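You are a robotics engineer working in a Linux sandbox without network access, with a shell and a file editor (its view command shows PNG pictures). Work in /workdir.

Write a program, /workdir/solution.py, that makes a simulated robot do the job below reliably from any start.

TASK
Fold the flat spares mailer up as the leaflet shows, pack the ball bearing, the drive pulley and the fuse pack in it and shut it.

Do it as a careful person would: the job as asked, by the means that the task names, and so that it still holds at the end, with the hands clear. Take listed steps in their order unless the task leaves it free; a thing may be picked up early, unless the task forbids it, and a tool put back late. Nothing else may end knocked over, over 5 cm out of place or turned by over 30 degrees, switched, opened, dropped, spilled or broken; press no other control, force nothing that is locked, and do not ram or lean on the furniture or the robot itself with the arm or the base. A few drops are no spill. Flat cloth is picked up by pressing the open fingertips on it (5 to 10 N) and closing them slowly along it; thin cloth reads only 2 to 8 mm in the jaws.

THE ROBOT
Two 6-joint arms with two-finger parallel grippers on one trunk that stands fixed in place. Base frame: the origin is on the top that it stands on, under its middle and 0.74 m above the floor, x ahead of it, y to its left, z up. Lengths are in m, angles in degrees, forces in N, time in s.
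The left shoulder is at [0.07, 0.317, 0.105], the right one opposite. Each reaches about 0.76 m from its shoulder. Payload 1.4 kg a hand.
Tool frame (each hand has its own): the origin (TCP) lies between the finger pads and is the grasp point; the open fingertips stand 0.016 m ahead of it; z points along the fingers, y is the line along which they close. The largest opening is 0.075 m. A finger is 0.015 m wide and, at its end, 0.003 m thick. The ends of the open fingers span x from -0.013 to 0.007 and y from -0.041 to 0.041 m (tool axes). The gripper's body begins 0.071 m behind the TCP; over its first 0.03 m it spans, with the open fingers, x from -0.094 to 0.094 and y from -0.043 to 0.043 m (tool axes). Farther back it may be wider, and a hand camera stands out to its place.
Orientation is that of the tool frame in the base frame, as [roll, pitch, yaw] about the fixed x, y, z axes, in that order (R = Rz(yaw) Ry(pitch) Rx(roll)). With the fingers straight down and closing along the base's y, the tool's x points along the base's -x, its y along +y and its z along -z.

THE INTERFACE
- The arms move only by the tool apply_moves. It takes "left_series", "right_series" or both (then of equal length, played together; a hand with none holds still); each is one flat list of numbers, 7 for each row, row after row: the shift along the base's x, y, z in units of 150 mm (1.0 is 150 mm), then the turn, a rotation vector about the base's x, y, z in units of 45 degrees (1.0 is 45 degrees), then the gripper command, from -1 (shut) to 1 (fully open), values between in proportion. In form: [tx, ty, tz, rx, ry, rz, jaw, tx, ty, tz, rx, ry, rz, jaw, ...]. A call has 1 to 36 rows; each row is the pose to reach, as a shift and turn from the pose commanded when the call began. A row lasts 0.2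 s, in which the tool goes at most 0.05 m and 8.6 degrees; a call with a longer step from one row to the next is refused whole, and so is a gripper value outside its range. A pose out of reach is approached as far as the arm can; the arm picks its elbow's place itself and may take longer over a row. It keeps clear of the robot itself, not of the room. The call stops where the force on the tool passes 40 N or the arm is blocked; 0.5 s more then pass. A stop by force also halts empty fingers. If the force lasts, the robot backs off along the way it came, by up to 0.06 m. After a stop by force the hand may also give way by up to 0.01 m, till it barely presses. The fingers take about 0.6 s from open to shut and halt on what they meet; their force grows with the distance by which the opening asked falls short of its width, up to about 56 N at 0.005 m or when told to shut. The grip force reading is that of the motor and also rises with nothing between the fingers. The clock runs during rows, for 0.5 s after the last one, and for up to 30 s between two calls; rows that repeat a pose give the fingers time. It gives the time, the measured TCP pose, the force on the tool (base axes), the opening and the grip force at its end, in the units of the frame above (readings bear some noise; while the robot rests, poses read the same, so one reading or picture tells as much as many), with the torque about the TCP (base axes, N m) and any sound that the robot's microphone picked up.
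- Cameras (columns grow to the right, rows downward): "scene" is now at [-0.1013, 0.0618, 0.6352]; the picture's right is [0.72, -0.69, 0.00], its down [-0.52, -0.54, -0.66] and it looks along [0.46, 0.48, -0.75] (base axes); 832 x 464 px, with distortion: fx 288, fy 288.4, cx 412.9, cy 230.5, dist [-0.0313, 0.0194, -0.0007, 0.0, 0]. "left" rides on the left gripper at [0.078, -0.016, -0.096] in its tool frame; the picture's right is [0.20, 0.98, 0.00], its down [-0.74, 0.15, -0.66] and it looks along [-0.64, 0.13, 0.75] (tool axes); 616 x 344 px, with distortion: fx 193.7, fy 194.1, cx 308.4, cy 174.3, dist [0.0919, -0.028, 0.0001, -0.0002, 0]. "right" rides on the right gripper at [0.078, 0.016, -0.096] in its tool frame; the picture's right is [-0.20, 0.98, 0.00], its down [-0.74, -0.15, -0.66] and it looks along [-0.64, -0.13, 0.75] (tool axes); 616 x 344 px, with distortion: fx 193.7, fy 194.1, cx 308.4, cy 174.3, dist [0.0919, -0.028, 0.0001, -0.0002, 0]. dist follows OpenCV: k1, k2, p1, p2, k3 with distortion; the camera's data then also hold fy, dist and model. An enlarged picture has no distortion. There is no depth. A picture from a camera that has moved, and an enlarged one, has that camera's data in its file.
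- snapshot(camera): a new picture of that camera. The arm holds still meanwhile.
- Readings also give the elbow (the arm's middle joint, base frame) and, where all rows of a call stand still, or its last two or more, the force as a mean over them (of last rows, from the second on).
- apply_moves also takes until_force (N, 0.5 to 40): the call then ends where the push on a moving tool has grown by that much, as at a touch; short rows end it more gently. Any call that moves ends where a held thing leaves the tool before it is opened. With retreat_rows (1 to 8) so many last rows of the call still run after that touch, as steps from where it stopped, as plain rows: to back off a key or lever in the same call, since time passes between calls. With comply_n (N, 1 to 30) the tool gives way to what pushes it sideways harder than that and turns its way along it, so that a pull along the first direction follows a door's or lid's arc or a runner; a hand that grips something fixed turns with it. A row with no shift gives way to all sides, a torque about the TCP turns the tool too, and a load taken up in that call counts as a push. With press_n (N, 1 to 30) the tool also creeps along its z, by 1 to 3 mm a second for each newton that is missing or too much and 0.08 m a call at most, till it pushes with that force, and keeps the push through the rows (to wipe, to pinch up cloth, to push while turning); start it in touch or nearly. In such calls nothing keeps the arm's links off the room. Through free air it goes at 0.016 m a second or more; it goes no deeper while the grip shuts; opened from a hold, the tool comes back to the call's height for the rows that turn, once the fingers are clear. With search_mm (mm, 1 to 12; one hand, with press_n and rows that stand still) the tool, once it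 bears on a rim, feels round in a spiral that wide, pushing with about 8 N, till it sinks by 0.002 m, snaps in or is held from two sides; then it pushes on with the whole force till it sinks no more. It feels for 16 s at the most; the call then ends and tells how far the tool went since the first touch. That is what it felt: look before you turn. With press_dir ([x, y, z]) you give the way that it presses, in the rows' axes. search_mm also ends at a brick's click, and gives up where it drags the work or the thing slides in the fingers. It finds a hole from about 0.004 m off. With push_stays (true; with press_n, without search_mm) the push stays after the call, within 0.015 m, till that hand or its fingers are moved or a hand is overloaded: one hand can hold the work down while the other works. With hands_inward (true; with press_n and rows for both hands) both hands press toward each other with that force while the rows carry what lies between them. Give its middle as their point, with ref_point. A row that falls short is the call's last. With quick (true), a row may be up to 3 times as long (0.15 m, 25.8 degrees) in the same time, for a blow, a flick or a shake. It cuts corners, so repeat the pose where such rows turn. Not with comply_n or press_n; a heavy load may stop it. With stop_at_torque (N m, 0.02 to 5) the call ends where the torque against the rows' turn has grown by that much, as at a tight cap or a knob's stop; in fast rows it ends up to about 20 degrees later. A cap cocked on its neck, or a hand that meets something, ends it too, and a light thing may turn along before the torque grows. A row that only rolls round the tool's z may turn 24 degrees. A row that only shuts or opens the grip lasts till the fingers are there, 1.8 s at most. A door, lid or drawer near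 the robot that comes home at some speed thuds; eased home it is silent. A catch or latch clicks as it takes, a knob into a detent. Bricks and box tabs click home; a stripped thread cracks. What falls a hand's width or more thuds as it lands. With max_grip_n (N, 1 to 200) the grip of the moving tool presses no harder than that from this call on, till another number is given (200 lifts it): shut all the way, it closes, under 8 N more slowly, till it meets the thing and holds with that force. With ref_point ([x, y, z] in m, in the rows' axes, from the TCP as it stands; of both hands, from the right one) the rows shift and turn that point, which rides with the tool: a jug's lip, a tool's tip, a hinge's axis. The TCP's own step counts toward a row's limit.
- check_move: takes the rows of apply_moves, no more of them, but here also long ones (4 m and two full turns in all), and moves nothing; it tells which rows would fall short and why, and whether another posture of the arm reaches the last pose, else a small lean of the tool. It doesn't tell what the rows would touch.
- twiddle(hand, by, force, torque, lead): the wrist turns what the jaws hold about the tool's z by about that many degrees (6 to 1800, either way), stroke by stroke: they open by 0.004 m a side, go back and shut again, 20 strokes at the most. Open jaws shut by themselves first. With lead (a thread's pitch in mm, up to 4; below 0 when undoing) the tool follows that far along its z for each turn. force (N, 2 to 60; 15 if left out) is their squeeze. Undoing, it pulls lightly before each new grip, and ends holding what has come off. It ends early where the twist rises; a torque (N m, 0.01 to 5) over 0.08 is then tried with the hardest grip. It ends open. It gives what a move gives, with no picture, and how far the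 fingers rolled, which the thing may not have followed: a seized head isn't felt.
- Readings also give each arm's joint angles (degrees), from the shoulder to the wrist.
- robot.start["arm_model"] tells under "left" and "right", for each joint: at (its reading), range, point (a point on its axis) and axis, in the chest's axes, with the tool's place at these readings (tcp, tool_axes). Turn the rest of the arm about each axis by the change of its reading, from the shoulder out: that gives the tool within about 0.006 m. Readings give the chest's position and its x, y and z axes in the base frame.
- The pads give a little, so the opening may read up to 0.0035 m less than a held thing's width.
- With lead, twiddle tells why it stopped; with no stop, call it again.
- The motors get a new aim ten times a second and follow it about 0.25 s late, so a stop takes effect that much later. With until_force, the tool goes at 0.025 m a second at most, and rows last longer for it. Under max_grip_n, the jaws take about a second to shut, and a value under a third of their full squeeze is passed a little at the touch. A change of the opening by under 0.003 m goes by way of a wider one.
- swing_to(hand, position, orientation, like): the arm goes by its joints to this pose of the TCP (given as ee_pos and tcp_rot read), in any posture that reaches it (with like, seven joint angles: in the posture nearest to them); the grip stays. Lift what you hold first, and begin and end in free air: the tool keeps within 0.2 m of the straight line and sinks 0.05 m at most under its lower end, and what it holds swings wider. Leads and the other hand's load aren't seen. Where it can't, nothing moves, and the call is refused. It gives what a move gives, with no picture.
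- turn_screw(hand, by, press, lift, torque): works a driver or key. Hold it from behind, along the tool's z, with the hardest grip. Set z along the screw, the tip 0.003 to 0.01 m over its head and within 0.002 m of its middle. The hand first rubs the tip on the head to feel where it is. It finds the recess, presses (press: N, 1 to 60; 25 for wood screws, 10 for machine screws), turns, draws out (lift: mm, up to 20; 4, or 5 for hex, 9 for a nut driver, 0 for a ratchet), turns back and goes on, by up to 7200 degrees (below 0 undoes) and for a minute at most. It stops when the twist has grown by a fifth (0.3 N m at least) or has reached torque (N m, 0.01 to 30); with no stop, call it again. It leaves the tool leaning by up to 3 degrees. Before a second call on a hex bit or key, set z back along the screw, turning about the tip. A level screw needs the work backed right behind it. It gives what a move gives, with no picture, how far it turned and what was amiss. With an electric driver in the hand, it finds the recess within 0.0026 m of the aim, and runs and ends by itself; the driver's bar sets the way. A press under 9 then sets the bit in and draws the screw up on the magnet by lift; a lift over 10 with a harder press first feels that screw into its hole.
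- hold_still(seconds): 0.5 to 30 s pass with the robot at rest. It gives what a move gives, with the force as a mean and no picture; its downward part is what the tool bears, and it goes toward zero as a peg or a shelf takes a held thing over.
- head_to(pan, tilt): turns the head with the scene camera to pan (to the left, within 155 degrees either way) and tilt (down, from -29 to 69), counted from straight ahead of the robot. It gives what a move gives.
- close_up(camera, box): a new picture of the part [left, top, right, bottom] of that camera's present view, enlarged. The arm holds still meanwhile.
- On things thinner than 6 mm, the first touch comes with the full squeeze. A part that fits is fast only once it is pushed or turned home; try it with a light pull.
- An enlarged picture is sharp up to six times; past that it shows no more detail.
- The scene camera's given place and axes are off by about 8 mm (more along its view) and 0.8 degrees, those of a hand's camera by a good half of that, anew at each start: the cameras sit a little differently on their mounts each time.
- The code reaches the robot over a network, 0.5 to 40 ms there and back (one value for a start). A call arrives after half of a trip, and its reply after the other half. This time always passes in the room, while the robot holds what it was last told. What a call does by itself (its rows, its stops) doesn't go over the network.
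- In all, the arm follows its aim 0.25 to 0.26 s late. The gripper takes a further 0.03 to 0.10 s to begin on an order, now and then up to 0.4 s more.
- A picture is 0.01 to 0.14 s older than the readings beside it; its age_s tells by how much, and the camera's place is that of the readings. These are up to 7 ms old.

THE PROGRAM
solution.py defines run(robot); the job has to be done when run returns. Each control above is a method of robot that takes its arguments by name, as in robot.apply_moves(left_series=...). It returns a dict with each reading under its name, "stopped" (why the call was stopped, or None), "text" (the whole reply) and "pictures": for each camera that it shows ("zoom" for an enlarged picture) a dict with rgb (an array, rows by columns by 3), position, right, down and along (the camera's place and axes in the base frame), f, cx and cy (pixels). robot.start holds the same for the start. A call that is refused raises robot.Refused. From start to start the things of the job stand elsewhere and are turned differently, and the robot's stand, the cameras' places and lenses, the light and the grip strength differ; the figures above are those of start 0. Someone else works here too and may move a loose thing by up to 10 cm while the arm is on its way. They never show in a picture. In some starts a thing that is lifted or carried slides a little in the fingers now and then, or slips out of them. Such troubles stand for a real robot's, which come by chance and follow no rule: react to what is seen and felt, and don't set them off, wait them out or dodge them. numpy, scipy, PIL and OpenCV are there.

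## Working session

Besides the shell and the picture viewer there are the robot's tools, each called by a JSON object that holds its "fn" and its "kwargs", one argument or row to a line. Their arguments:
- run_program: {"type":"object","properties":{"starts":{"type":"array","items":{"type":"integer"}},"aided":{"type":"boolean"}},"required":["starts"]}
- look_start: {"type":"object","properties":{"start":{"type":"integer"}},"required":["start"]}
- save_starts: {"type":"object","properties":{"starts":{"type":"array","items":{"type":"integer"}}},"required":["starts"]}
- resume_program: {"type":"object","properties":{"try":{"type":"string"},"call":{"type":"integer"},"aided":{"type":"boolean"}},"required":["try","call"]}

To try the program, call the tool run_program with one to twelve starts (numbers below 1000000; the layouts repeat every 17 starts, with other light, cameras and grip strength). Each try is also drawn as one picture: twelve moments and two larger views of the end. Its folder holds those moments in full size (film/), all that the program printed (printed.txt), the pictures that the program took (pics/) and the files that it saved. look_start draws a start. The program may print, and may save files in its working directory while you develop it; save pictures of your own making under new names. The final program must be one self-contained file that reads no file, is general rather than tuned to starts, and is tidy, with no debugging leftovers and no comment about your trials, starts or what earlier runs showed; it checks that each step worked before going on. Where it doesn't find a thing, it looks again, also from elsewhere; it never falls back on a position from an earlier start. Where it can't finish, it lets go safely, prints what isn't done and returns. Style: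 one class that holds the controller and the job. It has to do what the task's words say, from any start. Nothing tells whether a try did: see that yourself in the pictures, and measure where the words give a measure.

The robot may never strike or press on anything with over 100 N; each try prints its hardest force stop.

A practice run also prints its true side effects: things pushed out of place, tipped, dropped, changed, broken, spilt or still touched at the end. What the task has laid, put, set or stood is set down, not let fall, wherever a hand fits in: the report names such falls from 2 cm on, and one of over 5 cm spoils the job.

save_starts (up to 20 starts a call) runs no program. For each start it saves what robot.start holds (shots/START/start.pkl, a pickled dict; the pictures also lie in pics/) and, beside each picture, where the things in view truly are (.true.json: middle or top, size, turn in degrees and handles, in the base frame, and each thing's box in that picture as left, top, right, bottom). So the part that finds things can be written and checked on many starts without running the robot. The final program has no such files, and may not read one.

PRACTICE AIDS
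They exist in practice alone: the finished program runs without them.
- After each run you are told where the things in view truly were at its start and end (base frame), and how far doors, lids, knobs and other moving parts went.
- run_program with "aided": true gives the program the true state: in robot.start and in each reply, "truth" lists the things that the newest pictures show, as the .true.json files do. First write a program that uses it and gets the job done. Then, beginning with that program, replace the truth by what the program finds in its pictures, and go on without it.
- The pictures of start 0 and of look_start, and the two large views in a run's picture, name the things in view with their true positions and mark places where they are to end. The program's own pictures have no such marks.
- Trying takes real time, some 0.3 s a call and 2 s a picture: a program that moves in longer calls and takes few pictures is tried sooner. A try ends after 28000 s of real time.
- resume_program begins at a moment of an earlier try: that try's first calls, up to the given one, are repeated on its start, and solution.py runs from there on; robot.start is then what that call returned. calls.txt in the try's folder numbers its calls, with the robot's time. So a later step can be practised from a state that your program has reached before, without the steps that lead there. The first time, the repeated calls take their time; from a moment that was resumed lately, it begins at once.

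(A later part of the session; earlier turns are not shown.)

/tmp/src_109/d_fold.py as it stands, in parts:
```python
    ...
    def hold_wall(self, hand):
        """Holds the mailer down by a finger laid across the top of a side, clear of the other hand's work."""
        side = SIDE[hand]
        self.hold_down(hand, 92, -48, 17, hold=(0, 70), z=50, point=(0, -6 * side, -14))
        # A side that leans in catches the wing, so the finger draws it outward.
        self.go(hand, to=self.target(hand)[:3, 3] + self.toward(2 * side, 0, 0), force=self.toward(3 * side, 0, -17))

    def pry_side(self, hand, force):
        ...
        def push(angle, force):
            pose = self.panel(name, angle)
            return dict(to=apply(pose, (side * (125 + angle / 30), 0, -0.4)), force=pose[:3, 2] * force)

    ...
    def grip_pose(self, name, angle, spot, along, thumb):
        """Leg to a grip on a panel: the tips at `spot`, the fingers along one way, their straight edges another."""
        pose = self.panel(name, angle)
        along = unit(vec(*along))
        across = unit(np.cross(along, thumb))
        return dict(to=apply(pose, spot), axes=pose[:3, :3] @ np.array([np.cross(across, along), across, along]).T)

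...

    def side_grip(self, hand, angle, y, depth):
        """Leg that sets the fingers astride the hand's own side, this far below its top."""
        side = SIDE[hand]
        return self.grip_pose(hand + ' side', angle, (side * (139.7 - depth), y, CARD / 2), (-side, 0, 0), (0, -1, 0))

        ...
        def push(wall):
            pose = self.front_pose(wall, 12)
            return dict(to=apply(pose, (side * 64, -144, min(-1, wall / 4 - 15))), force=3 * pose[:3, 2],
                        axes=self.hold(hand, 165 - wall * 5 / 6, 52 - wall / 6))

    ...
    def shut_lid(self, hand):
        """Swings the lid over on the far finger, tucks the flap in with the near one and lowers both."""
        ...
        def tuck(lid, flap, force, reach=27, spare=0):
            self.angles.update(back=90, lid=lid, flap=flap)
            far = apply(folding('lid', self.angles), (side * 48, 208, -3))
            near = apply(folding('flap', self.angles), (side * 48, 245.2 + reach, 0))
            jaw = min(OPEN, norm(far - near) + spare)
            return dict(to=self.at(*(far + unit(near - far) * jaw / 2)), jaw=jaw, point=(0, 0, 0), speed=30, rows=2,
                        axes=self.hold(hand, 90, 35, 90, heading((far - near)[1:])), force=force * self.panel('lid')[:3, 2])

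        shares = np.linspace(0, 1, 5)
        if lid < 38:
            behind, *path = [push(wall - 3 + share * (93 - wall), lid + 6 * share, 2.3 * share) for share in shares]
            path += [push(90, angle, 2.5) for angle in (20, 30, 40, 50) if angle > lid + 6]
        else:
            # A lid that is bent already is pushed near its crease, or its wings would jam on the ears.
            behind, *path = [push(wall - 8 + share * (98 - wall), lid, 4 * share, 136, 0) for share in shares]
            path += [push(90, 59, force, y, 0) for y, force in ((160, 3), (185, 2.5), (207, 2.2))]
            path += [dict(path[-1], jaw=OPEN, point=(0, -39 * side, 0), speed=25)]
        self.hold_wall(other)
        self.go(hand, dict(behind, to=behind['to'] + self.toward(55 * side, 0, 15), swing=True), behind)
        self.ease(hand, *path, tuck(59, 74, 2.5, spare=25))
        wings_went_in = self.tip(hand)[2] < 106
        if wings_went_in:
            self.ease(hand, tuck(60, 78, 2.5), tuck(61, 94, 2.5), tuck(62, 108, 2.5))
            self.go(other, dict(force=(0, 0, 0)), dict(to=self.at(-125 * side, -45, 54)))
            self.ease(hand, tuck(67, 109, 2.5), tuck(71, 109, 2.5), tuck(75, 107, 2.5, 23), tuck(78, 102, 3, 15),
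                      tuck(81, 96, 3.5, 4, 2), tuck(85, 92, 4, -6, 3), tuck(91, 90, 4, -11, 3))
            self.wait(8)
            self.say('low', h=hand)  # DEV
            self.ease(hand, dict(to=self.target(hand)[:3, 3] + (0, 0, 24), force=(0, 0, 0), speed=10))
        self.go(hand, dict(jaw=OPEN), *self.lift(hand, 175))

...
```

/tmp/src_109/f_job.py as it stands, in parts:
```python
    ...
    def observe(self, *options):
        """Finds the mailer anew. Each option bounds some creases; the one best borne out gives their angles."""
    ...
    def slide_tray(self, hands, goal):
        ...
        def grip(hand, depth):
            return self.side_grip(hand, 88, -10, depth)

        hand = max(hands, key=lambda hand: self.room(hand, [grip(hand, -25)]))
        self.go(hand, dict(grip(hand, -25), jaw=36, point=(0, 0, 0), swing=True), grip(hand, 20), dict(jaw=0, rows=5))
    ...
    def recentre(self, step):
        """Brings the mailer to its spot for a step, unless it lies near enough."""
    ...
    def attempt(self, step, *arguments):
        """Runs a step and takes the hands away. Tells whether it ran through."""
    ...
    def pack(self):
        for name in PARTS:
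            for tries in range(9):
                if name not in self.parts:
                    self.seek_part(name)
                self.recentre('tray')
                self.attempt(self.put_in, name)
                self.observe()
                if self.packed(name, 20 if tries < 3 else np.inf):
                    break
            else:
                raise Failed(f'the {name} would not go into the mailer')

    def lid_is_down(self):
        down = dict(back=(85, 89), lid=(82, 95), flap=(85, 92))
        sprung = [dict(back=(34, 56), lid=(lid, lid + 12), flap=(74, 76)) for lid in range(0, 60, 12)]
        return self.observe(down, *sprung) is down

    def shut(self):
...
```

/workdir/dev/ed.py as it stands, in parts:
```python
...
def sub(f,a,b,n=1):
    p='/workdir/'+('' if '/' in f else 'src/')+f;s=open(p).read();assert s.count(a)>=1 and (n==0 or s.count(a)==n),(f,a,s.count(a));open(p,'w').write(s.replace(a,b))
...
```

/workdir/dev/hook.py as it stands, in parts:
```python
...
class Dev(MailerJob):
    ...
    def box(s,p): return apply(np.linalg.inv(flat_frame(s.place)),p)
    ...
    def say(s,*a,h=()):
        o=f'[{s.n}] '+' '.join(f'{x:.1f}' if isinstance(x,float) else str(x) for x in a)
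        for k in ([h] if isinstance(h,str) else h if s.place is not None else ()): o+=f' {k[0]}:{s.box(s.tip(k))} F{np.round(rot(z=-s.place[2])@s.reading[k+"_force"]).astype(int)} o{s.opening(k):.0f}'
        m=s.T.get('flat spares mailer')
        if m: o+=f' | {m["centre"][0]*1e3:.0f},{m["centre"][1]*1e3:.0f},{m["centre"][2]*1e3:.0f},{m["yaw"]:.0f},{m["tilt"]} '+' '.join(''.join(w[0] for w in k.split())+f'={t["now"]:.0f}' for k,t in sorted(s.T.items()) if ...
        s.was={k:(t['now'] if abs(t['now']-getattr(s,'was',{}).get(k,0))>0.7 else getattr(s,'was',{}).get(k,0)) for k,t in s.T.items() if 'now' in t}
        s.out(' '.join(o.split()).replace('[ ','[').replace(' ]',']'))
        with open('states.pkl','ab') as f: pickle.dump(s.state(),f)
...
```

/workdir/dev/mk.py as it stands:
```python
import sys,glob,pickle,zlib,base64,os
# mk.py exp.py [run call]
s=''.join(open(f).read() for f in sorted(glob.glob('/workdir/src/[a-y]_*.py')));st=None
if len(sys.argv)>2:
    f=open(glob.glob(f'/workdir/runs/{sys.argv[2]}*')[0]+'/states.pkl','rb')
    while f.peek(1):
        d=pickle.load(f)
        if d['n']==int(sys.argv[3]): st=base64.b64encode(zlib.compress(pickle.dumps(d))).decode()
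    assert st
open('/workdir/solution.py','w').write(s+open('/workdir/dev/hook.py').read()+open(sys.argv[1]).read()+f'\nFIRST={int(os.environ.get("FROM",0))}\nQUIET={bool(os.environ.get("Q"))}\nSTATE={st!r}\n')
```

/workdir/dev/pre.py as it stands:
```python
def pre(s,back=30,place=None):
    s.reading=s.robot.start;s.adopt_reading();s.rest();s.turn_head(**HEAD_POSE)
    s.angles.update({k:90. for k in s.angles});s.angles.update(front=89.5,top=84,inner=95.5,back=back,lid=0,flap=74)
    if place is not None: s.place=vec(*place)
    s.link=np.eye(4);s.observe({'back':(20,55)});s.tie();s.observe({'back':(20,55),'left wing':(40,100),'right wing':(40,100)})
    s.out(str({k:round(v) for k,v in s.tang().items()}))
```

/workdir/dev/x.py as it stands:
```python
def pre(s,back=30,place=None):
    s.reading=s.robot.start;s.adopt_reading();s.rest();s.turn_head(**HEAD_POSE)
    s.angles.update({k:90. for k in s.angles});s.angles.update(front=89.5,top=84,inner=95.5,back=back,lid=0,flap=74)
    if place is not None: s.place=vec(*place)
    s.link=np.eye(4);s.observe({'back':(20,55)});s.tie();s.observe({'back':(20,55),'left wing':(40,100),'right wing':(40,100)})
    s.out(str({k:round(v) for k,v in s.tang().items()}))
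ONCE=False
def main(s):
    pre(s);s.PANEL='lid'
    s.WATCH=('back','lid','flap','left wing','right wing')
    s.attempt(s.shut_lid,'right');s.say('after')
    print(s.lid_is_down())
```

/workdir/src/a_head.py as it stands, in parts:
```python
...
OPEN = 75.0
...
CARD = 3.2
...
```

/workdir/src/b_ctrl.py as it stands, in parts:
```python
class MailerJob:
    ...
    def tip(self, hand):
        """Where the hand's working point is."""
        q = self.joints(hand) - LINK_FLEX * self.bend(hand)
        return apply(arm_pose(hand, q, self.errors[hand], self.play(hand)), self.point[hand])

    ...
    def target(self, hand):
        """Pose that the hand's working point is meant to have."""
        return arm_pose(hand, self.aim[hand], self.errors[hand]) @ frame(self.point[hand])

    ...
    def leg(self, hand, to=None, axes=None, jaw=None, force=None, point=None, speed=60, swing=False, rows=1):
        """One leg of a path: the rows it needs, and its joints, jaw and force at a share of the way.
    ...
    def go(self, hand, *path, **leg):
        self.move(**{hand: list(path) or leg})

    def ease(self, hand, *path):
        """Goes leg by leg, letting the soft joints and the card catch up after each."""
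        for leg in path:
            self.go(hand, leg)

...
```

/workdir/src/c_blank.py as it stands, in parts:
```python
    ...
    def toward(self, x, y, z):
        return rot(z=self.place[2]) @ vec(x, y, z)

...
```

```bash
cd /workdir; python3 - <<'E'
exec(open('/workdir/dev/ed.py').read())
sub('d_fold.py','''        # A side that leans in catches the wing, so the finger draws it outward.
        self.go(hand, to=self.target(hand)[:3, 3] + self.toward(2 * side, 0, 0), force=self.toward(3 * side, 0, -17))
''','''        # A side that leans in catches the wing, so the finger draws it outward; a lasting pull would tip the box.
        spot = self.target(hand)[:3, 3]
        self.ease(hand, *[dict(to=spot + self.toward(out * side, 0, 0), force=self.toward(pull * side, 0, -17), rows=4)
                          for out, pull in ((2, 3.5), (1, 1.5))])
''')
sub('d_fold.py','''            path += [push(90, angle, 2.5) for angle in (20, 30, 40, 50) if angle > lid + 6]
''','''            path += [push(90, angle, 2.5, 212) for angle in (20, 30, 40, 50) if angle > lid + 6]
''')
sub('d_fold.py','''        shares = np.linspace(0, 1, 5)
        if lid < 38:''','''        def gives_way(leg):
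            self.ease(hand, leg)
            miss = self.tip(hand) - leg['to']
            self.say('miss', miss)  # DEV
            return miss[2] < 4 and abs(miss @ self.toward(1, 0, 0)) < 10

        shares = np.linspace(0, 1, 5)
        if lid < 38:''')
sub('d_fold.py','''        self.hold_wall(other)
''','''        path += [tuck(59, 74, 2.5, spare=25)]
        self.hold_wall(other)
''')
sub('d_fold.py','''        self.ease(hand, *path, tuck(59, 74, 2.5, spare=25))
        wings_went_in = self.tip(hand)[2] < 106
        if wings_went_in:
''','''        self.ease(hand, *path[:-3])
        if all(map(gives_way, path[-3:])):
''')
sub('f_job.py','dict(back=(34, 56), lid=(lid, lid + 12), flap=(74, 76)) for lid in range(0, 60, 12)','dict(back=(16, 56), lid=(lid, lid + 12), flap=(74, 76)) for lid in range(0, 72, 12)')
E
sed -i "s/s.WATCH=.*/s.WATCH=('back','lid','flap','left side','right side')/" dev/x.py; Q=1 python3 dev/mk.py dev/x.py 110_start1105 193
```

```text
(no output)
```

{"fn": "resume_program", "kwargs": {
  "try": "109_start1105",
  "call": 537,
  "aided": true
}}

```text
start 1105: the program ran to its end; ended at 1229 s after 40 calls; force stops 0; side effects: none; picture: runs/112_start1105/film.png
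truly, at the start (base frame, m): flat spares mailer middle [0.2, 0.208, 0.002], turned 95.0 degrees; ball bearing middle [0.303, 0.433, 0.009], turned 164.0 degrees; flat spares mailer inside top [0.198, 0.208, 0.003], turned 95.0 degrees; drive pulley middle [0.269, 0.004, 0.009], turned 158.0 degrees; fuse pack middle [0.357, 0.532, 0.009], turned -174.0 degrees; leaflet middle [-0.041, 0.591, 0.133], turned 78.0 degrees; flat spares mailer right side middle [0.19, 0.323, 0.002], turned to 0.0 degrees (shut 90.0, open 0.0); flat spares mailer right back ear middle [0.098, 0.315, 0.002], turned to 0.0 degrees (shut 90.0, open 0.0); flat spares mailer right front ear middle [0.284, 0.331, 0.002], turned to -0.0 degrees (shut 90.0, open 0.0); flat spares mailer right lid wing middle [0.007, 0.297, 0.002], turned to 0.0 degrees (shut 90.0, open 0.0); flat spares mailer back wall middle [0.107, 0.2, 0.002], turned to -0.0 degrees (shut 90.0, open 0.0); flat spares mailer front wall middle [0.293, 0.216, 0.002], turned to -0.0 degrees (shut 90.0, open 0.0); flat spares mailer wall top middle [0.32, 0.218, 0.002], turned to -0.0 degrees (shut 90.0, open 0.0); flat spares mailer inner wall middle [0.347, 0.221, 0.002], turned to -0.0 degrees (shut 90.0, open 0.0); flat spares mailer lid middle [0.019, 0.192, 0.002], turned to -0.0 degrees (shut 90.0, open 0.0); flat spares mailer left front ear middle [0.304, 0.101, 0.002], turned to -0.0 degrees (shut 90.0, open 0.0)
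truly, at the end (base frame, m): flat spares mailer middle [0.269, 0.021, 0.002], turned -97.0 degrees; ball bearing middle [0.252, 0.063, 0.012], turned 142.0 degrees; flat spares mailer inside top [0.271, 0.021, 0.003], turned -97.0 degrees; drive pulley middle [0.248, -0.016, 0.012], turned 12.0 degrees; fuse pack middle [0.3, 0.018, 0.012], turned 83.0 degrees; flat spares mailer left side middle [0.281, 0.112, 0.026], turned to 89.7 degrees (shut 90.0, open 0.0); flat spares mailer left lid wing middle [0.285, 0.107, 0.029], turned to 88.7 degrees (shut 90.0, open 0.0); flat spares mailer left front ear middle [0.212, 0.091, 0.026], turned to 89.6 degrees (shut 90.0, open 0.0); flat spares mailer left back ear middle [0.343, 0.077, 0.026], turned to 89.5 degrees (shut 90.0, open 0.0); flat spares mailer right side middle [0.258, -0.07, 0.026], turned to 89.7 degrees (shut 90.0, open 0.0); flat spares mailer right lid wing middle [0.264, -0.066, 0.029], turned to 89.2 degrees (shut 90.0, open 0.0); flat spares mailer wall top middle [0.204, 0.029, 0.05], turned to 90.5 degrees (shut 90.0, open 0.0); flat spares mailer right back ear middle [0.327, -0.051, 0.026], turned to 89.4 degrees (shut 90.0, open 0.0); flat spares mailer lid middle [0.276, 0.02, 0.047], turned to 95.0 degrees (shut 90.0, open 0.0); flat spares mailer lid flap middle [0.212, 0.028, 0.024], turned to 84.7 degrees (shut 90.0, open 0.0); flat spares mailer front wall middle [0.201, 0.03, 0.026], turned to 89.4 degrees (shut 90.0, open 0.0)
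truly, parts that move: flat spares mailer right side turns from 90 (shut) to 0 (open) degrees: 0 at the start, 0 to 89.7 on the way, 89.7 at the end; flat spares mailer right back ear turns from 90 (shut) to 0 (open) degrees: 0 at the start, 0 to 91.6 on the way, 89.4 at the end; flat spares mailer right front ear turns from 90 (shut) to 0 (open) degrees: -0 at the start, -0 to 89.6 on the way, 89.6 at the end; flat spares mailer right lid wing turns from 90 (shut) to 0 (open) degrees: 0 at the start, 0 to 89.7 on the way, 89.2 at the end; flat spares mailer back wall turns from 90 (shut) to 0 (open) degrees: -0 at the start, -0 to 87.5 on the way, 87.5 at the end; flat spares mailer front wall turns from 90 (shut) to 0 (open) degrees: -0 at the start, -0 to 89.4 on the way, 89.4 at the end; flat spares mailer wall top turns from 90 (shut) to 0 (open) degrees: -0 at the start, -0 to 90.6 on the way, 90.5 at the end; flat spares mailer inner wall turns from 90 (shut) to 0 (open) degrees: -0 at the start, -0 to 88.5 on the way, 88.5 at the end
True
```

```bash
cd /workdir; cat runs/112_start1105/say.txt | cut -c1-330
```

```text
obs202 [263.5 26.2 -94.7] err[-8. 3.3 0.2] 191 1.00 back=33+0
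obs203 [263.5 26.4 -94.7] err[0. 0.2 0. ] 194 1.00 back=33-0 lw=89-1 rw=90-2
{'front': 89, 'top': 91, 'inner': 88, 'back': 33, 'lid': 0, 'flap': 0, 'left side': 89, 'right side': 90, 'left wing': 89, 'right wing': 90, 'left front ear': 90, 'right front ear': 90, 'left back ear': 92, 'right back ear': 92}
[206] -94,-5.6,102.6 F6,-4,17 33/-1/0/89/90 ;205 -93,-5.2,102.8 F-1,4,15 33/-1/0/89/90 ;206 | 271,23,4,-95,1 bw=33 fw=89 iw=88 lbe=92 lfe=90 llw=89 ls=89 l=-1 rbe=92 rfe=90 rlw=90 rs=90 wt=91
[213] 62,209.4,-11.5 F-1,8,0 45/-0/74/89/90 ;208 61,201.6,-6.1 F-2,7,2 61/2/74/89/90 ;209 60,200.7,-2.6 F-1,6,2 77/4/74/89/90 ;210 59,201.6,-2.9 F-0,6,2 91/10/74/89/90 ;211 55,205.3,-4.0 F1,2,-5 91/21/74/89/90 ;212 55,203.6,-4.0 F3,2,-5 91/29/74/89/90 ;213 | 267,22,2,-98,0 bw=91 l=29 lf=74
[214] 51,201.9,-4.3 F4,-1,-2 91/41/74/89/90 ;214 | 266,21,2,-98,0 l=41
[214] miss [-2.8 -3.3 -7.8] | 266,21,2,-98,0
[215] 46,203.6,-4.9 F4,-0,-3 91/49/74/89/90 ;215 | 266,21,2,-98,0 bw=91 l=49
[215] miss [-1.3 -0.2 -4.4] | 266,21,2,-98,0
[216] 53,234.8,15.1 F-3,5,4 91/60/74/89/90 ;216 | 266,21,2,-98,0 l=60
[216] miss [-5.6 -4.3 -3.8] | 266,21,2,-98,0
[219] 52,230.3,11.1 F-3,0,4 90/62/82/89/90 ;217 51,226.2,12.4 F-1,3,6 90/62/98/89/90 ;218 50,225.1,12.7 F-2,2,6 90/62/109/89/90 ;219 | 266,21,2,-98,0 bw=90 l=62 lf=109
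[227] 50,224.8,10.9 F-4,2,4 89/72/107/89/90 ;221 49,225.4,12.4 F-4,3,2 87/77/107/89/90 ;222 49,227.9,9.8 F-1,-2,5 86/84/100/89/90 ;223 48,228.0,6.2 F2,-4,-1 86/86/98/89/90 ;224 48,228.3,0.2 F2,-3,-1 87/88/90/89/90 ;225 50,225.8,-6.0 F2,-3,-0 87/93/86/89/90 ;226 50,226.4,-7.5 F1,-1,8 88/95/85/90/90 ;227 | 269,21,2,-97,0 bw=88 l=9
[228] low r:[51.1 -42.4 53.7] F[0 -1 8] o42 | 269,21,2,-97,0
[229] 47,224.7,-32.9 F-1,-1,-4 87/95/85/90/90 ;229 | 269,21,2,-97,0 bw=87
[232] after | 269,21,2,-97,0 lbe=90
obs233 [262. 24.9 -96.8] err[ 0.8 0.4 -0. ] 150 0.98 back=87-2 lid=95-10 flap=85+3
obs233 [261.6 24.2 -97. ] err[ 0.4 -0.4 -0.2] 43 0.71 back=87-70 lid=95-85 flap=85-11
obs233 [261.7 24.2 -97. ] err[ 0.4 -0.3 -0.2] 43 0.71 back=87-65 lid=95-83 flap=85-11
obs233 [261.6 24.7 -96.7] err[0.4 0.1 0.1] 46 0.71 back=87-31 lid=95-61 flap=85-11
obs233 [261.6 24.2 -96.9] err[ 0.4 -0.3 -0.1] 36 0.71 back=87-36 lid=95-56 flap=85-11
obs233 [261.7 24.8 -96.6] err[0.4 0.3 0.1] 51 0.72 back=87-35 lid=95-46 flap=85-11
obs233 [261.7 25.8 -97.1] err[ 0.5 1.3 -0.3] 66 0.75 back=87-42 lid=95-18 flap=85-6
[233] end t= 1228.7 | 269,21,2,-97,0
```

```bash
cd /workdir
cp dev/pre.py dev/x2.py; cat >> dev/x2.py <<'E'
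ONCE=False
def main(s):
    pre(s);s.PANEL='lid'
    s.WATCH=('back','lid','flap','left side','right side')
    def bad(hand):
        ease=s.ease;cnt=[0]
        def e(h,*p):
            if len(p)==7 and 'speed' in p[0]: p=p[:5]
            return ease(h,*[dict(l,jaw=OPEN) if h==hand else l for l in p])
        s.ease=e
        try: s.shut_lid(hand)
        finally: del s.ease
    st=s.state
    Dev.state=lambda s,f=Dev.state:{k:v for k,v in f(s).items() if k!='ease'}
    s.attempt(bad,'right');s.say('after')
    print(s.lid_is_down(),s.n)
    s.shut();s.say('done')
E
Q=1 python3 dev/mk.py dev/x2.py 110_start1105 193
```

```text
(no output)
```

{"fn": "resume_program", "kwargs": {
  "try": "109_start1105",
  "call": 537,
  "aided": true
}}

```text
start 1105: the program ran to its end; ended at 1439 s after 119 calls; force stops 0; side effects: none; picture: runs/113_start1105/film.png
truly, at the start (base frame, m): flat spares mailer middle [0.2, 0.208, 0.002], turned 95.0 degrees; ball bearing middle [0.303, 0.433, 0.009], turned 164.0 degrees; flat spares mailer inside top [0.198, 0.208, 0.003], turned 95.0 degrees; drive pulley middle [0.269, 0.004, 0.009], turned 158.0 degrees; fuse pack middle [0.357, 0.532, 0.009], turned -174.0 degrees; leaflet middle [-0.041, 0.591, 0.133], turned 78.0 degrees; flat spares mailer right side middle [0.19, 0.323, 0.002], turned to 0.0 degrees (shut 90.0, open 0.0); flat spares mailer right back ear middle [0.098, 0.315, 0.002], turned to 0.0 degrees (shut 90.0, open 0.0); flat spares mailer right front ear middle [0.284, 0.331, 0.002], turned to -0.0 degrees (shut 90.0, open 0.0); flat spares mailer right lid wing middle [0.007, 0.297, 0.002], turned to 0.0 degrees (shut 90.0, open 0.0); flat spares mailer back wall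 middle [0.107, 0.2, 0.002], turned to -0.0 degrees (shut 90.0, open 0.0); flat spares mailer front wall middle [0.293, 0.216, 0.002], turned to -0.0 degrees (shut 90.0, open 0.0); flat spares mailer wall top middle [0.32, 0.218, 0.002], turned to -0.0 degrees (shut 90.0, open 0.0); flat spares mailer inner wall middle [0.347, 0.221, 0.002], turned to -0.0 degrees (shut 90.0, open 0.0); flat spares mailer lid middle [0.019, 0.192, 0.002], turned to -0.0 degrees (shut 90.0, open 0.0); flat spares mailer left front ear middle [0.304, 0.101, 0.002], turned to -0.0 degrees (shut 90.0, open 0.0)
truly, at the end (base frame, m): flat spares mailer middle [0.282, 0.0, 0.002], turned -94.0 degrees; ball bearing middle [0.263, 0.043, 0.012], turned 145.0 degrees; flat spares mailer inside top [0.284, 0.0, 0.003], turned -94.0 degrees; drive pulley middle [0.266, -0.036, 0.012], turned 17.0 degrees; fuse pack middle [0.314, 0.001, 0.012], turned 87.0 degrees; flat spares mailer left side middle [0.288, 0.091, 0.026], turned to 89.8 degrees (shut 90.0, open 0.0); flat spares mailer left lid wing middle [0.292, 0.087, 0.028], turned to 88.7 degrees (shut 90.0, open 0.0); flat spares mailer right side middle [0.276, -0.092, 0.026], turned to 89.8 degrees (shut 90.0, open 0.0); flat spares mailer right lid wing middle [0.281, -0.087, 0.028], turned to 89.2 degrees (shut 90.0, open 0.0); flat spares mailer left front ear middle [0.22, 0.066, 0.026], turned to 89.6 degrees (shut 90.0, open 0.0); flat spares mailer right front ear middle [0.212, -0.058, 0.026], turned to 89.6 degrees (shut 90.0, open 0.0); flat spares mailer right back ear middle [0.344, -0.069, 0.026], turned to 89.4 degrees (shut 90.0, open 0.0); flat spares mailer left back ear middle [0.352, 0.06, 0.026], turned to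 89.4 degrees (shut 90.0, open 0.0); flat spares mailer wall top middle [0.216, 0.004, 0.05], turned to 89.7 degrees (shut 90.0, open 0.0); flat spares mailer lid middle [0.289, -0.001, 0.046], turned to 95.3 degrees (shut 90.0, open 0.0); flat spares mailer lid flap middle [0.224, 0.003, 0.023], turned to 84.3 degrees (shut 90.0, open 0.0)
truly, parts that move: flat spares mailer right side turns from 90 (shut) to 0 (open) degrees: 0 at the start, 0 to 89.8 on the way, 89.8 at the end; flat spares mailer right back ear turns from 90 (shut) to 0 (open) degrees: 0 at the start, 0 to 91.6 on the way, 89.4 at the end; flat spares mailer right front ear turns from 90 (shut) to 0 (open) degrees: -0 at the start, -0 to 89.6 on the way, 89.6 at the end; flat spares mailer right lid wing turns from 90 (shut) to 0 (open) degrees: 0 at the start, 0 to 115.1 on the way, 89.2 at the end; flat spares mailer back wall turns from 90 (shut) to 0 (open) degrees: -0 at the start, -0 to 90.5 on the way, 87.5 at the end; flat spares mailer front wall turns from 90 (shut) to 0 (open) degrees: -0 at the start, -0 to 89.4 on the way, 89.4 at the end; flat spares mailer wall top turns from 90 (shut) to 0 (open) degrees: -0 at the start, -0 to 90.6 on the way, 89.7 at the end; flat spares mailer inner wall turns from 90 (shut) to 0 (open) degrees: -0 at the start, -0 to 88.5 on the way, 88.5 at the end
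False 231
again 267 shut
```

```bash
cd /workdir; sed -n '/low r/,$p' runs/113_start1105/say.txt | cut -c1-420 | head -70
```

```text
[226] low r:[37.7 -13.9 90.8] F[4 -3 8] o74 | 280,36,1,-99,0
[227] 53,217.9,28.1 F1,-1,-3 90/46/73/89/90 ;227 | 268,34,2,-99,0 bw=90 l=46 lf=73 rbe=90
[230] after | 263,32,2,-102,0 bw=49 lbe=90 l=34
obs231 [ 254.6 34.8 -102.1] err[-0. -0.3 -0.1] 110 0.92 back=49+34 lid=34+59 flap=73+15
obs231 [ 254.7 35.1 -102.1] err[ 0.1 -0.1 -0. ] 130 0.87 back=49-3 lid=34-18 flap=73+1
obs231 [ 254.7 35.1 -102. ] err[ 0.1 -0. 0. ] 182 1.00 back=49-4 lid=34+3 flap=73-24
obs231 [ 254.8 35.5 -101.9] err[0.2 0.3 0.1] 176 1.00 back=49-4 lid=34+4 flap=73+0
obs231 [ 254.8 35.5 -101.9] err[0.2 0.4 0.1] 177 1.00 back=49-5 lid=34+5 flap=73+1
obs231 [ 254.8 36.1 -101.8] err[0.2 0.9 0.3] 157 1.00 back=49-12 lid=34+13 flap=73-1
obs231 [ 254.7 35.3 -102. ] err[0.1 0.1 0. ] 151 0.91 back=49-7 lid=34+17 flap=73-4
[231] recentre [15.6 -11.2 12.] | 263,32,2,-102,0
obs235 [ 257.9 5.5 -102.2] err[ 9.2 -14.6 7.3] 25 0.89
obs236 [ 249.1 19.8 -109.7] err[ 0.4 -0.2 -0.2] 138 1.00
[236] recentre [21.2 4.1 19.7] | 257,17,2,-110,0 bw=38 l=33
obs240 [267. 26.8 -91.2] err[ 0.1 0. -0.1] 152 1.00
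[243] -93,83.0,155.7 F7,-6,16 38/33/73/89/90 ;242 -91,83.5,155.7 F-1,4,14 38/33/73/89/90 ;243 | 275,24,2,-91,0
[247] 83,204.5,26.2 F1,6,0 51/38/73/90/90 ;245 76,210.0,35.6 F-1,7,1 63/38/73/91/90 ;246 66,208.2,71.6 F-1,6,1 63/38/73/90/90 ;247 | 287,34,2,-83,0 bw=63 ls=90 l=38
[248] 61,177.2,130.0 F4,-4,-4 49/38/73/90/90 ;248 | 287,34,2,-83,0 bw=49
[248] miss [-13.2 -3.6 -13.3] | 287,34,2,-83,0
[249] 59,174.1,138.7 F6,-3,-4 49/38/73/90/90 ;249 | 287,34,2,-83,0
[249] miss [-11. -4.4 -12.] | 287,34,2,-83,0
[250] 57,158.6,182.8 F-3,5,2 49/38/73/90/90 ;250 | 287,34,2,-83,0
[250] miss [-12.5 -9.4 -9.9] | 287,34,2,-83,0
[253] 58,157.2,172.7 F-3,1,2 49/38/73/90/90 ;251 59,152.1,168.6 F-2,3,2 49/38/73/90/90 ;252 60,148.3,167.9 F-4,4,3 49/38/73/90/90 ;253 | 287,34,2,-83,0
[261] 62,136.3,172.2 F-4,3,1 49/38/73/90/90 ;255 61,131.9,169.7 F-4,4,2 49/38/73/90/90 ;256 59,123.3,171.7 F-2,-1,4 49/38/73/90/90 ;257 59,121.7,173.9 F3,-4,-3 49/38/73/90/90 ;258 59,123.7,170.9 F5,-4,-4 49/38/73/90/90 ;259 58,121.8,167.3 F3,-5,-3 49/38/73/90/90 ;260 59,113.0,169.4 F-1,-1,3 49/38/73/90/90 ;261 | 287,34,2,-83,0
[262] low r:[58.2 -45.1 41.9] F[0 -1 3] o42 | 287,34,2,-83,0
[263] 51,150.0,166.1 F-1,-2,-4 49/38/73/90/90 ;263 | 287,34,2,-83,0
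obs267 [279.3 37.4 -82.6] err[ 0.1 -0.4 0. ] 111 0.95 back=49+38 lid=34+63 flap=73+14
obs267 [279.3 37.5 -82.6] err[ 0.2 -0.3 0. ] 119 0.87 back=49-5 lid=34-31 flap=73+1
obs267 [279.6 37.2 -82.5] err[ 0.4 -0.6 0.1] 149 0.99 back=49+9 lid=34-17 flap=73+1
obs267 [279.3 37.4 -82.6] err[ 0.2 -0.4 -0. ] 174 1.00 back=49-9 lid=34+9 flap=73-0
obs267 [279.4 37.3 -82.6] err[ 0.2 -0.5 -0.1] 176 1.00 back=49-15 lid=34+15 flap=73-3
obs267 [279.4 37.3 -82.6] err[ 0.2 -0.5 -0. ] 166 1.00 back=49-16 lid=34+17 flap=73-7
obs267 [279.4 37.2 -82.7] err[ 0.2 -0.6 -0.1] 181 1.00 back=49-19 lid=34+20 flap=73-4
[267] AGAIN shut | 287,34,2,-83,0 l=34
[267] recentre [-9.1 -13.2 -7.3] | 287,34,2,-83,0
obs271 [276.4 5.3 -91.3] err[-0.2 -0.4 -0.1] 184 1.00
[274] -94,99.9,153.3 F6,-3,17 46/33/74/89/90 ;273 -93,100.0,153.5 F-3,1,16 46/33/74/89/90 ;274 | 284,2,2,-91,0 bw=46 ls=89 l=33 lf=74
[281] 58,126.9,-12.4 F-0,8,-1 55/33/74/90/90 ;276 56,125.7,-7.9 F1,7,0 72/35/74/90/90 ;277 50,128.4,-8.1 F1,7,1 90/38/74/90/90 ;278 47,141.2,-7.9 F1,7,4 90/62/74/90/90 ;279 47,162.4,-7.2 F1,8,4 90/62/74/90/90 ;280 49,187.7,-5.5 F-0,6,2 90/62/74/90/90 ;281 | 284,2,2,-92,0 bw=90 l=62
[282] 51,210.8,-5.2 F-1,6,2 90/62/74/90/90 ;282 | 284,2,2,-92,0
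[282] miss [-6.9 -2.7 -2.3] | 284,2,2,-92,0
[283] 50,212.3,-4.5 F-2,6,2 90/62/74/90/90 ;283 | 284,2,2,-92,0 wt=90
[283] miss [-8.5 -1.8 -2.3] | 284,2,2,-92,0
[284] 48,242.9,15.5 F-2,6,3 90/62/74/90/90 ;284 | 284,2,2,-92,0
[284] miss [-5.6 -0.4 -3.1] | 284,2,2,-92,0
[287] 49,232.8,10.7 F-4,1,4 89/64/75/90/90 ;285 50,230.1,12.6 F-2,4,4 89/64/90/90/90 ;286 49,226.2,12.4 F-2,1,3 87/66/106/90/90 ;287 | 280,0,2,-94,0 bw=87 l=66 lf=106
[295] 49,226.2,10.5 F-3,3,4 90/72/104/89/90 ;289 49,227.4,9.2 F-4,3,4 90/77/101/89/90 ;290 50,230.2,8.8 F-1,-3,4 86/85/93/89/90 ;291 49,228.4,5.9 F2,-4,-1 87/85/96/89/90 ;292 49,227.5,-0.9 F1,-3,-1 87/89/90/89/90 ;293 50,226.5,-5.9 F-0,-4,-1 87/93/86/89/90 ;294 51,227.9,-7.8 F0,-1,8 88/95/85/90/90 ;295 | 282,0,2,-94,0 bw=88 l=95 lf=85
[296] low r:[52.1 -43.7 53.9] F[1 -1 9] o42 | 282,0,2,-94,0 lf=84
[297] 47,222.2,-33.6 F0,-1,-5 87/95/84/90/90 ;297 | 282,0,2,-94,0
obs301 [274. 3.1 -93.4] err[ 0.2 0. -0. ] 137 0.98 back=87-2 lid=95-10 flap=84-1
obs301 [273.8 2.7 -93.4] err[-0. -0.4 -0.1] 64 0.69 back=87-40 lid=95-86 flap=84-10
obs301 [273.9 3.2 -93.3] err[0. 0.1 0.1] 75 0.75 back=87-10 lid=95-68 flap=84-10
obs301 [273.8 3. -93.3] err[-0. -0.1 0. ] 43 0.62 back=87-25 lid=95-70 flap=84-10
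obs301 [273.9 2.9 -93.3] err[ 0. -0.2 0. ] 68 0.72 back=87-38 lid=95-49 flap=84-10
obs301 [273.7 2.8 -93.5] err[-0.1 -0.2 -0.1] 63 0.75 back=87-32 lid=95-43 flap=84-10
obs301 [273.9 2.7 -93.4] err[ 0. -0.4 -0. ] 77 0.75 back=87-47 lid=95-28 flap=84-10
[307] -1,242.9,-9.2 F-0,1,3 88/95/84/90/90 ;306 -1,243.6,-8.0 F0,2,9 88/95/84/90/90 ;307 | 282,0,2,-94,0
[308] pressed r:[-1.4 -55.7 52.6] F[1 2 10] o21 | 282,0,2,-94,0
obs312 [273.8 2.3 -93.4] err[-0. -0.8 -0.1] 118 0.99 back=87-2 lid=95-9 flap=84+6
obs312 [274.1 3.1 -93.3] err[0.2 0. 0.1] 64 0.69 back=87-5 lid=95-86 flap=84-10
obs312 [274.1 2.5 -93.4] err[ 0.2 -0.5 -0.1] 62 0.69 back=87-62 lid=95-83 flap=84-10
obs312 [274.1 2.7 -93.4] err[ 0.2 -0.4 -0. ] 64 0.70 back=87-67 lid=95-64 flap=84-10
obs312 [274.1 2.7 -93.4] err[ 0.2 -0.4 -0. ] 64 0.70 back=87-69 lid=95-59 flap=84-10
obs312 [274.1 2.8 -93.3] err[ 0.3 -0.3 0. ] 75 0.75 back=87-35 lid=95-40 flap=84-10
obs312 [274.1 2.8 -93.3] err[ 0.3 -0.3 0. ] 77 0.75 back=87-43 lid=95-32 flap=84-10
[312] done | 282,0,2,-94,0
[312] end t= 1439.3 | 282,0,2,-94,0
```

```bash
cd /workdir
python3 - <<'E'
exec(open('/workdir/dev/ed.py').read())
sub('d_fold.py','''    def side_grip(self, hand, angle, y, depth):''','''    def side_grip(self, hand, angle, y, depth, slant=0.0):''')
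sub('d_fold.py','''        return self.grip_pose(hand + ' side', angle, (side * (139.7 - depth), y, CARD / 2), (-side, 0, 0), (0, -1, 0))''',
'''        return self.grip_pose(hand + ' side', angle, (side * (139.7 - depth), y, CARD / 2), (-side, slant, 0), (0, -1, 0))''')
sub('d_fold.py','if lid < 38:','if lid < 30:')
sub('f_job.py','''            return self.side_grip(hand, 88, -10, depth)

''','''            return self.side_grip(hand, 88, -10 - 25 * lid_overhangs, depth, 0.2 * lid_overhangs)

        lid_overhangs = self.angles['back'] + self.angles['lid'] > 60
''')
sub('f_job.py','''        sprung = [dict(back=(16, 56), lid=(lid, lid + 12), flap=(74, 76)) for lid in range(0, 72, 12)]
        return self.observe(down, *sprung) is down''','''        return self.observe(down, *SPRUNG_LID) is down''')
sub('f_job.py','''                self.recentre('tray')
                self.attempt(self.shut_lid, hand)''','''                self.recentre('tray')
                if tries:
                    self.observe(*SPRUNG_LID)
                self.attempt(self.shut_lid, hand)''')
E
sed -n 1,125p src/a_head.py; cat runs/109_start1117/printed.txt; tail -5 runs/109_start1117/calls.txt; grep -n -v check_move runs/109_start1117/calls.txt | tail -40 | tr '\n' ';'
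```

```text
"""Folds the spares mailer, packs the three parts and shuts it.

Lengths are in mm, angles in degrees, forces in N. The box frame has its origin
on the bench under the middle of the base panel, x to the mailer's right and
y toward the lid. A hand's pose is that of the point between its fingertips.
"""
import re
from contextlib import suppress
from itertools import zip_longest

import cv2
import numpy as np
from scipy.ndimage import find_objects, gaussian_filter, map_coordinates, maximum_filter
from scipy.optimize import least_squares
from scipy.spatial import ConvexHull
from scipy.spatial.transform import Rotation


def vec(*values):
    return np.array(values, float)


HANDS = ('left', 'right')
SIDE = {'left': -1, 'right': 1}
OTHER = {'left': 'right', 'right': 'left'}
ARM_BASE = {'left': vec(60, 300, 105), 'right': vec(60, -300, 105)}
REST_SPOT = {hand: base + (185, 0, 0) for hand, base in ARM_BASE.items()}
JOINT_MIN = vec(-148, -88, 2, -88, -88, -118)
JOINT_MAX = vec(148, 118, 175, 88, 88, 118)
JOINT_STIFFNESS = vec(80, 80, 80, 10, 10, 10) * 1e3      # N mm / rad
# How far a joint lags behind its command, going down and going up.
JOINT_LAG = np.array([(-0.42, -0.92, -1.06, -0.83, -0.8, -0.83), (0.36, 0.83, 0.74, 0.63, 0.85, 0.65)])
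JOINT_PLAY = vec(0.21, 0.03, 0.02, 0.07, 0.12, 0.05)
LINK_FLEX = 0.08                                        # give beyond the motors, as a share of theirs
FLANGE_TO_TOOL = np.array([[0, 0, 1.], [0, 1, 0], [-1, 0, 0]])
WRIST_TO_TIP = vec(182.3, 0, -44)
LINKS = [(2, (20, 0, 0)), (1, (0, 0, 264)), (1, (245, 0, 60)), (1, (74, 0, 0)), (2, (0, 0, 0)), (0, WRIST_TO_TIP)]
HAND_WEIGHT, HAND_CENTRE = vec(0, 0, -10), vec(-44, 0, -110)
TCP_TO_TIP = vec(0, 0, 16)
OPEN = 75.0
GRIP_POINT = vec(-3, 0, 0)
# Spread of an arm's errors: joint zeros, base shift and tilt, camera shift and tilt.
ERROR_SPREAD = vec(2, 2, 2, 4, 3, 3, 12, 12, 12, 1, 1, 1, 4, 4, 4, .5, .5, .5)

CARD = 3.2
HALF_OUTLINE = [(33, -168.4), (34.6, -171.2), (66, -171.2), (67.6, -168.4), (86.2, -168.4),
                (86.2, -124.7), (128, -124.7), (138.1, -105.5), (138.1, -66), (139.7, -66),
                (139.7, 66), (138.1, 66), (138.1, 100.3), (128, 119.6), (95.3, 119.6),
                (94.5, 123.9), (103, 129.3), (112, 140.5), (127.2, 166.3), (127.2, 222.3),
                (87.8, 237.7), (87.5, 245.2), (82.4, 245.2), (70.5, 285)]
OUTLINE = np.array([(x, y, CARD) for x, y in HALF_OUTLINE]
                   + [(-x, y, CARD) for x, y in HALF_OUTLINE[::-1]])
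CUTOUTS = [np.array([(side * x, y, CARD) for x, y in ((x0, y0), (x0, y1), (x1, y1), (x1, y0))][::side])
           for x0, x1, y0, y1 in ((32, 69, -65.2, -60.9), (93.2, 95.3, -117, -69), (91.6, 95.3, 69, 117))
           for side in (1, -1)]
# Each panel's parent, a point on its crease in the flat blank, and the heading from crease to panel.
CREASES = {'front': ('base', 0, -69.1, -90), 'top': ('front', 0, -117.2, -90), 'inner': ('top', 0, -123.9, -90),
           'back': ('base', 0, 69.1, 90), 'lid': ('back', 0, 117.2, 90), 'flap': ('lid', 0, 245.2, 90),
           'left side': ('base', -91.5, 0, 180), 'right side': ('base', 91.5, 0, 0),
           'left wing': ('lid', -87, 180, 180), 'right wing': ('lid', 87, 180, 0),
           'left front ear': ('left side', -117, -65.7, -90), 'right front ear': ('right side', 117, -65.7, -90),
           'left back ear': ('left side', -117, 65.7, 90), 'right back ear': ('right side', 117, 65.7, 90)}
# Panel outlines, anticlockwise: the right halves of those in the middle, and those on the right.
MIDDLE_PANELS = {'base': [(91.5, -69.1), (91.5, 69.1)], 'front': [(93.2, -117.2), (93.2, -69.1)],
                 'top': [(89.1, -123.9), (89.1, -117.2)], 'inner': [*HALF_OUTLINE[:5], (86.2, -123.9)],
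                 'back': [(91.6, 69.1), (91.6, 117.2)], 'lid': [(87.5, 117.2), (87.5, 245.2)],
                 'flap': [(82.4, 245.2), (70.5, 285)]}
RIGHT_PANELS = {'side': [(91.5, -66), (139.7, -66), (139.7, 66), (91.5, 66)],
                'wing': [(87.5, 122.8), *HALF_OUTLINE[15:21]],
                'front ear': [(95.3, -124.7), (128, -124.7), (138.1, -105.5), (138.1, -66), (95.3, -66)],
                'back ear': [(95.3, 66), (138.1, 66), (138.1, 100.3), (128, 119.6), (95.3, 119.6)]}
PANELS = {**{name: half + [(-x, y) for x, y in half[::-1]] for name, half in MIDDLE_PANELS.items()},
          **{f'{hand} {name}': [(side * x, y) for x, y in corners[::side]]
             for name, corners in RIGHT_PANELS.items() for hand, side in SIDE.items()}}
STANDING_SIDES = {hand + ' side': (55, 95) for hand in HANDS}
BLANK_MIDDLE = vec(0, 57, 0)
WORK_SPOT = vec(280, 15, -90)       # x, y, yaw: both hands reach it and the head sees into the box
# Where something stands at the far right of that spot, each step has its own to get past it.
TIGHT_SPOTS = {'blank': (247, 114, -91), 'right back ear': (222, 95, -80), 'right front ear': (260, 80, -81),
               'left back ear': (240, 70, -81), 'left front ear': (240, 70, -81), 'front': (255, 88, -74),
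               'back': (222, 80, -78), 'wings up': (175, 20, -90), 'wings over': (190, 60, -82), 'tray': (220, 30, -82)}
HEAD_POSE = dict(pan=10.0, tilt=58.0)
# x, y, z in the box frame, then turn, lean and heading of the lean
CALIBRATION_POSES = [(120, 0, 70, 50, 15, 60), (100, -50, 70, -15, 10, 60), (120, -20, 80, 0, 35, 90),
                     (150, 50, 70, 25, 50, 90), (140, 60, 120, 60, 40, 80), (130, 110, 100, 90, 20, 45),
                     (120, 170, 90, 120, 25, 70), (120, 50, 50, 125, 15, 80)]


class Failed(Exception):
    """A step of the job could not be done."""


# ---------------------------------------------------------------- geometry

def norm(v):
    return np.linalg.norm(v, axis=-1)


def unit(v):
    return v / (norm(v)[..., None] + 1e-12)


def wrap(angle):
    return (angle + 180) % 360 - 180


def heading(v):
    return np.degrees(np.arctan2(v[1], v[0]))


def rot(x=0.0, y=0.0, z=0.0):
    """Rotation matrix of a rotation vector."""
    return cv2.Rodrigues(np.radians(vec(x, y, z)))[0]


def rotvec(matrix):
    return np.degrees(Rotation.from_matrix(matrix[:3, :3]).as_rotvec())


def frame(origin=(0, 0, 0), axes=np.eye(3)):
    pose = np.eye(4)
    pose[:3, :3], pose[:3, 3] = axes, origin
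    return pose


A step was cut short: a hand fell short of its path
A step was cut short: a hand fell short of its path
A step was cut short: the ball bearing has moved
A step was cut short: the ball bearing is out of reach
A step was cut short: the ball bearing is out of reach
A step was cut short: the ball bearing is out of reach
A step was cut short: the ball bearing is out of reach
A step was cut short: the ball bearing is out of reach
A step was cut short: the ball bearing is out of reach
A step was cut short: the ball bearing is out of reach
A step was cut short: the ball bearing is out of reach
Stopped: the ball bearing would not go into the mailer. Not done: packing the parts, shutting the lid.
3167 1296.3 s apply_moves
3168 1296.3 s close_up
3169 1297.7 s close_up
3170 1299.5 s apply_moves
3171 1301.2 s apply_moves
556:556 1101.7 s apply_moves;557:557 1103.5 s apply_moves;558:558 1105.0 s apply_moves;559:559 1108.0 s apply_moves;560:560 1108.0 s close_up;561:561 1109.3 s close_up;884:884 1132.9 s apply_moves;885:885 1134.6 s apply_moves;886:886 1134.7 s close_up;887:887 1136.2 s close_up;1210:1210 1160.4 s apply_moves;1211:1211 1162.1 s apply_moves;1212:1212 1162.2 s close_up;1213:1213 1163.5 s close_up;1536:1536 1186.2 s apply_moves;1537:1537 1188.0 s apply_moves;1538:1538 1188.0 s close_up;1539:1539 1189.4 s close_up;1862:1862 1209.2 s apply_moves;1863:1863 1211.0 s apply_moves;1864:1864 1211.0 s close_up;1865:1865 1212.3 s close_up;2188:2188 1229.4 s apply_moves;2189:2189 1231.1 s apply_moves;2190:2190 1231.1 s close_up;2191:2191 1232.2 s close_up;2514:2514 1250.2 s apply_moves;2515:2515 1251.9 s apply_moves;2516:2516 1251.9 s close_up;2517:2517 1252.9 s close_up;2840:2840 1270.5 s apply_moves;2841:2841 1272.2 s apply_moves;2842:2842 1272.2 s close_up;2843:2843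 1273.3 s close_up;3166:3166 1294.6 s apply_moves;3167:3167 1296.3 s apply_moves;3168:3168 1296.3 s close_up;3169:3169 1297.7 s close_up;3170:3170 1299.5 s apply_moves;3171:3171 1301.2 s apply_moves;
```

```bash
cd /workdir; python3 - <<'E'
exec(open('/workdir/dev/ed.py').read())
sub('f_job.py',"self.angles['back'] + self.angles['lid'] > 60","self.angles['lid'] > 15")
sub('a_head.py',"BLANK_MIDDLE =","SPRUNG_LID = [dict(back=(16, 56), lid=(lid, lid + 12), flap=(74, 76)) for lid in range(0, 72, 12)]\nBLANK_MIDDLE =")
E
grep -n "def foot_room" -B1 -A10 src/*.py; grep -n "^HAND_BULK\|^MAST\|^PARTS\|^PART_HEIGHT" -A3 src/*.py; ls runs/109_start1117/pics | tail -60 | grep png | tr '\n' ' '; sed -n 545,562p runs/109_start1117/calls.txt | tr '\n' ';'
```

```text
src/a_view.py-21-
src/a_view.py:22:def foot_room(hand, pose):
src/a_view.py-23-    """How far a hand and its camera keep from the foot of their own arm."""
src/a_view.py-24-    return norm((apply(pose, HAND_BULK) - ARM_BASE[hand])[:, :2]).min() - 60
src/a_view.py-25-
src/a_view.py-26-
src/a_view.py-27-def square_grid(middle, half, step):
src/a_view.py-28-    steps = np.arange(-half, half + 0.1, step)
src/a_view.py-29-    return np.stack(np.meshgrid(steps, steps), -1) + middle[:2]
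src/a_view.py-30-
src/a_view.py-31-
src/a_view.py-32-def find_part(view, name, grid, floor=0.0):
src/a_view.py:6:MAST = vec(0, 0, 0), vec(-110, 0, 400)
src/a_view.py:7:HAND_BULK = [(94, 0, -110), (6, 52, -90), (6, -52, -90), (-94, 52, -90), (-94, -52, -90), (-44, 0, -240)]
src/a_view.py-8-# Where the hands come down to the bench while they fold, in the box frame.
src/a_view.py-9-ELBOW_ROOM = np.array([(x, y, 0) for x, y in ((290, -35), (290, 115), (-290, 115), (-290, -35), (-140, -60), (-140, -170),
src/a_view.py-10-                                              (150, -170), (150, -60))])
src/a_view.py:11:PART_HEIGHT = 18.0
src/a_view.py-12-# For each part: two sums of log red, green and blue that both pass 1 on its colour, the
src/a_view.py-13-# coloured shape, its width in the jaws, and its place and the hand's turn in the box.
src/a_view.py:14:PARTS = {'ball bearing': dict(tint=[(3.5, -7, 3.5), (2.8, -2.8, 0)], width=47, slot=(-39, -19, 0),
src/a_view.py-15-                              shape=circle(19.5, PART_HEIGHT)),
src/a_view.py-16-         'drive pulley': dict(tint=[(-1.9, 0, 1.9), (0, -3.6, 3.6)], width=44, slot=(39, -17, 0),
src/a_view.py-17-                              shape=circle(22, 0, PART_HEIGHT)),
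395_zoom.png 399_zoom.png 404_zoom.png 415_zoom.png 420_zoom.png 431_zoom.png 436_zoom.png 447_zoom.png 451_zoom.png 463_zoom.png 467_zoom.png 481_zoom.png 505_zoom.png 513_zoom.png 517_zoom.png 547_zoom.png 551_zoom.png 559_zoom.png 566_zoom.png 571_zoom.png 580_zoom.png 584_zoom.png 594_zoom.png 598_zoom.png 602_left.png 607_left.png 613_zoom.png 614_zoom.png 939_zoom.png 940_zoom.png 545 1091.3 s apply_moves;546 1091.3 s close_up;547 1092.6 s check_move;548 1092.6 s check_move;549 1095.3 s apply_moves;550 1095.3 s snapshot;551 1097.0 s apply_moves;552 1098.0 s apply_moves;553 1098.9 s apply_moves;554 1099.9 s apply_moves;555 1099.9 s snapshot;556 1101.7 s apply_moves;557 1103.5 s apply_moves;558 1105.0 s apply_moves;559 1108.0 s apply_moves;560 1108.0 s close_up;561 1109.3 s close_up;562 1109.6 s check_move;
```

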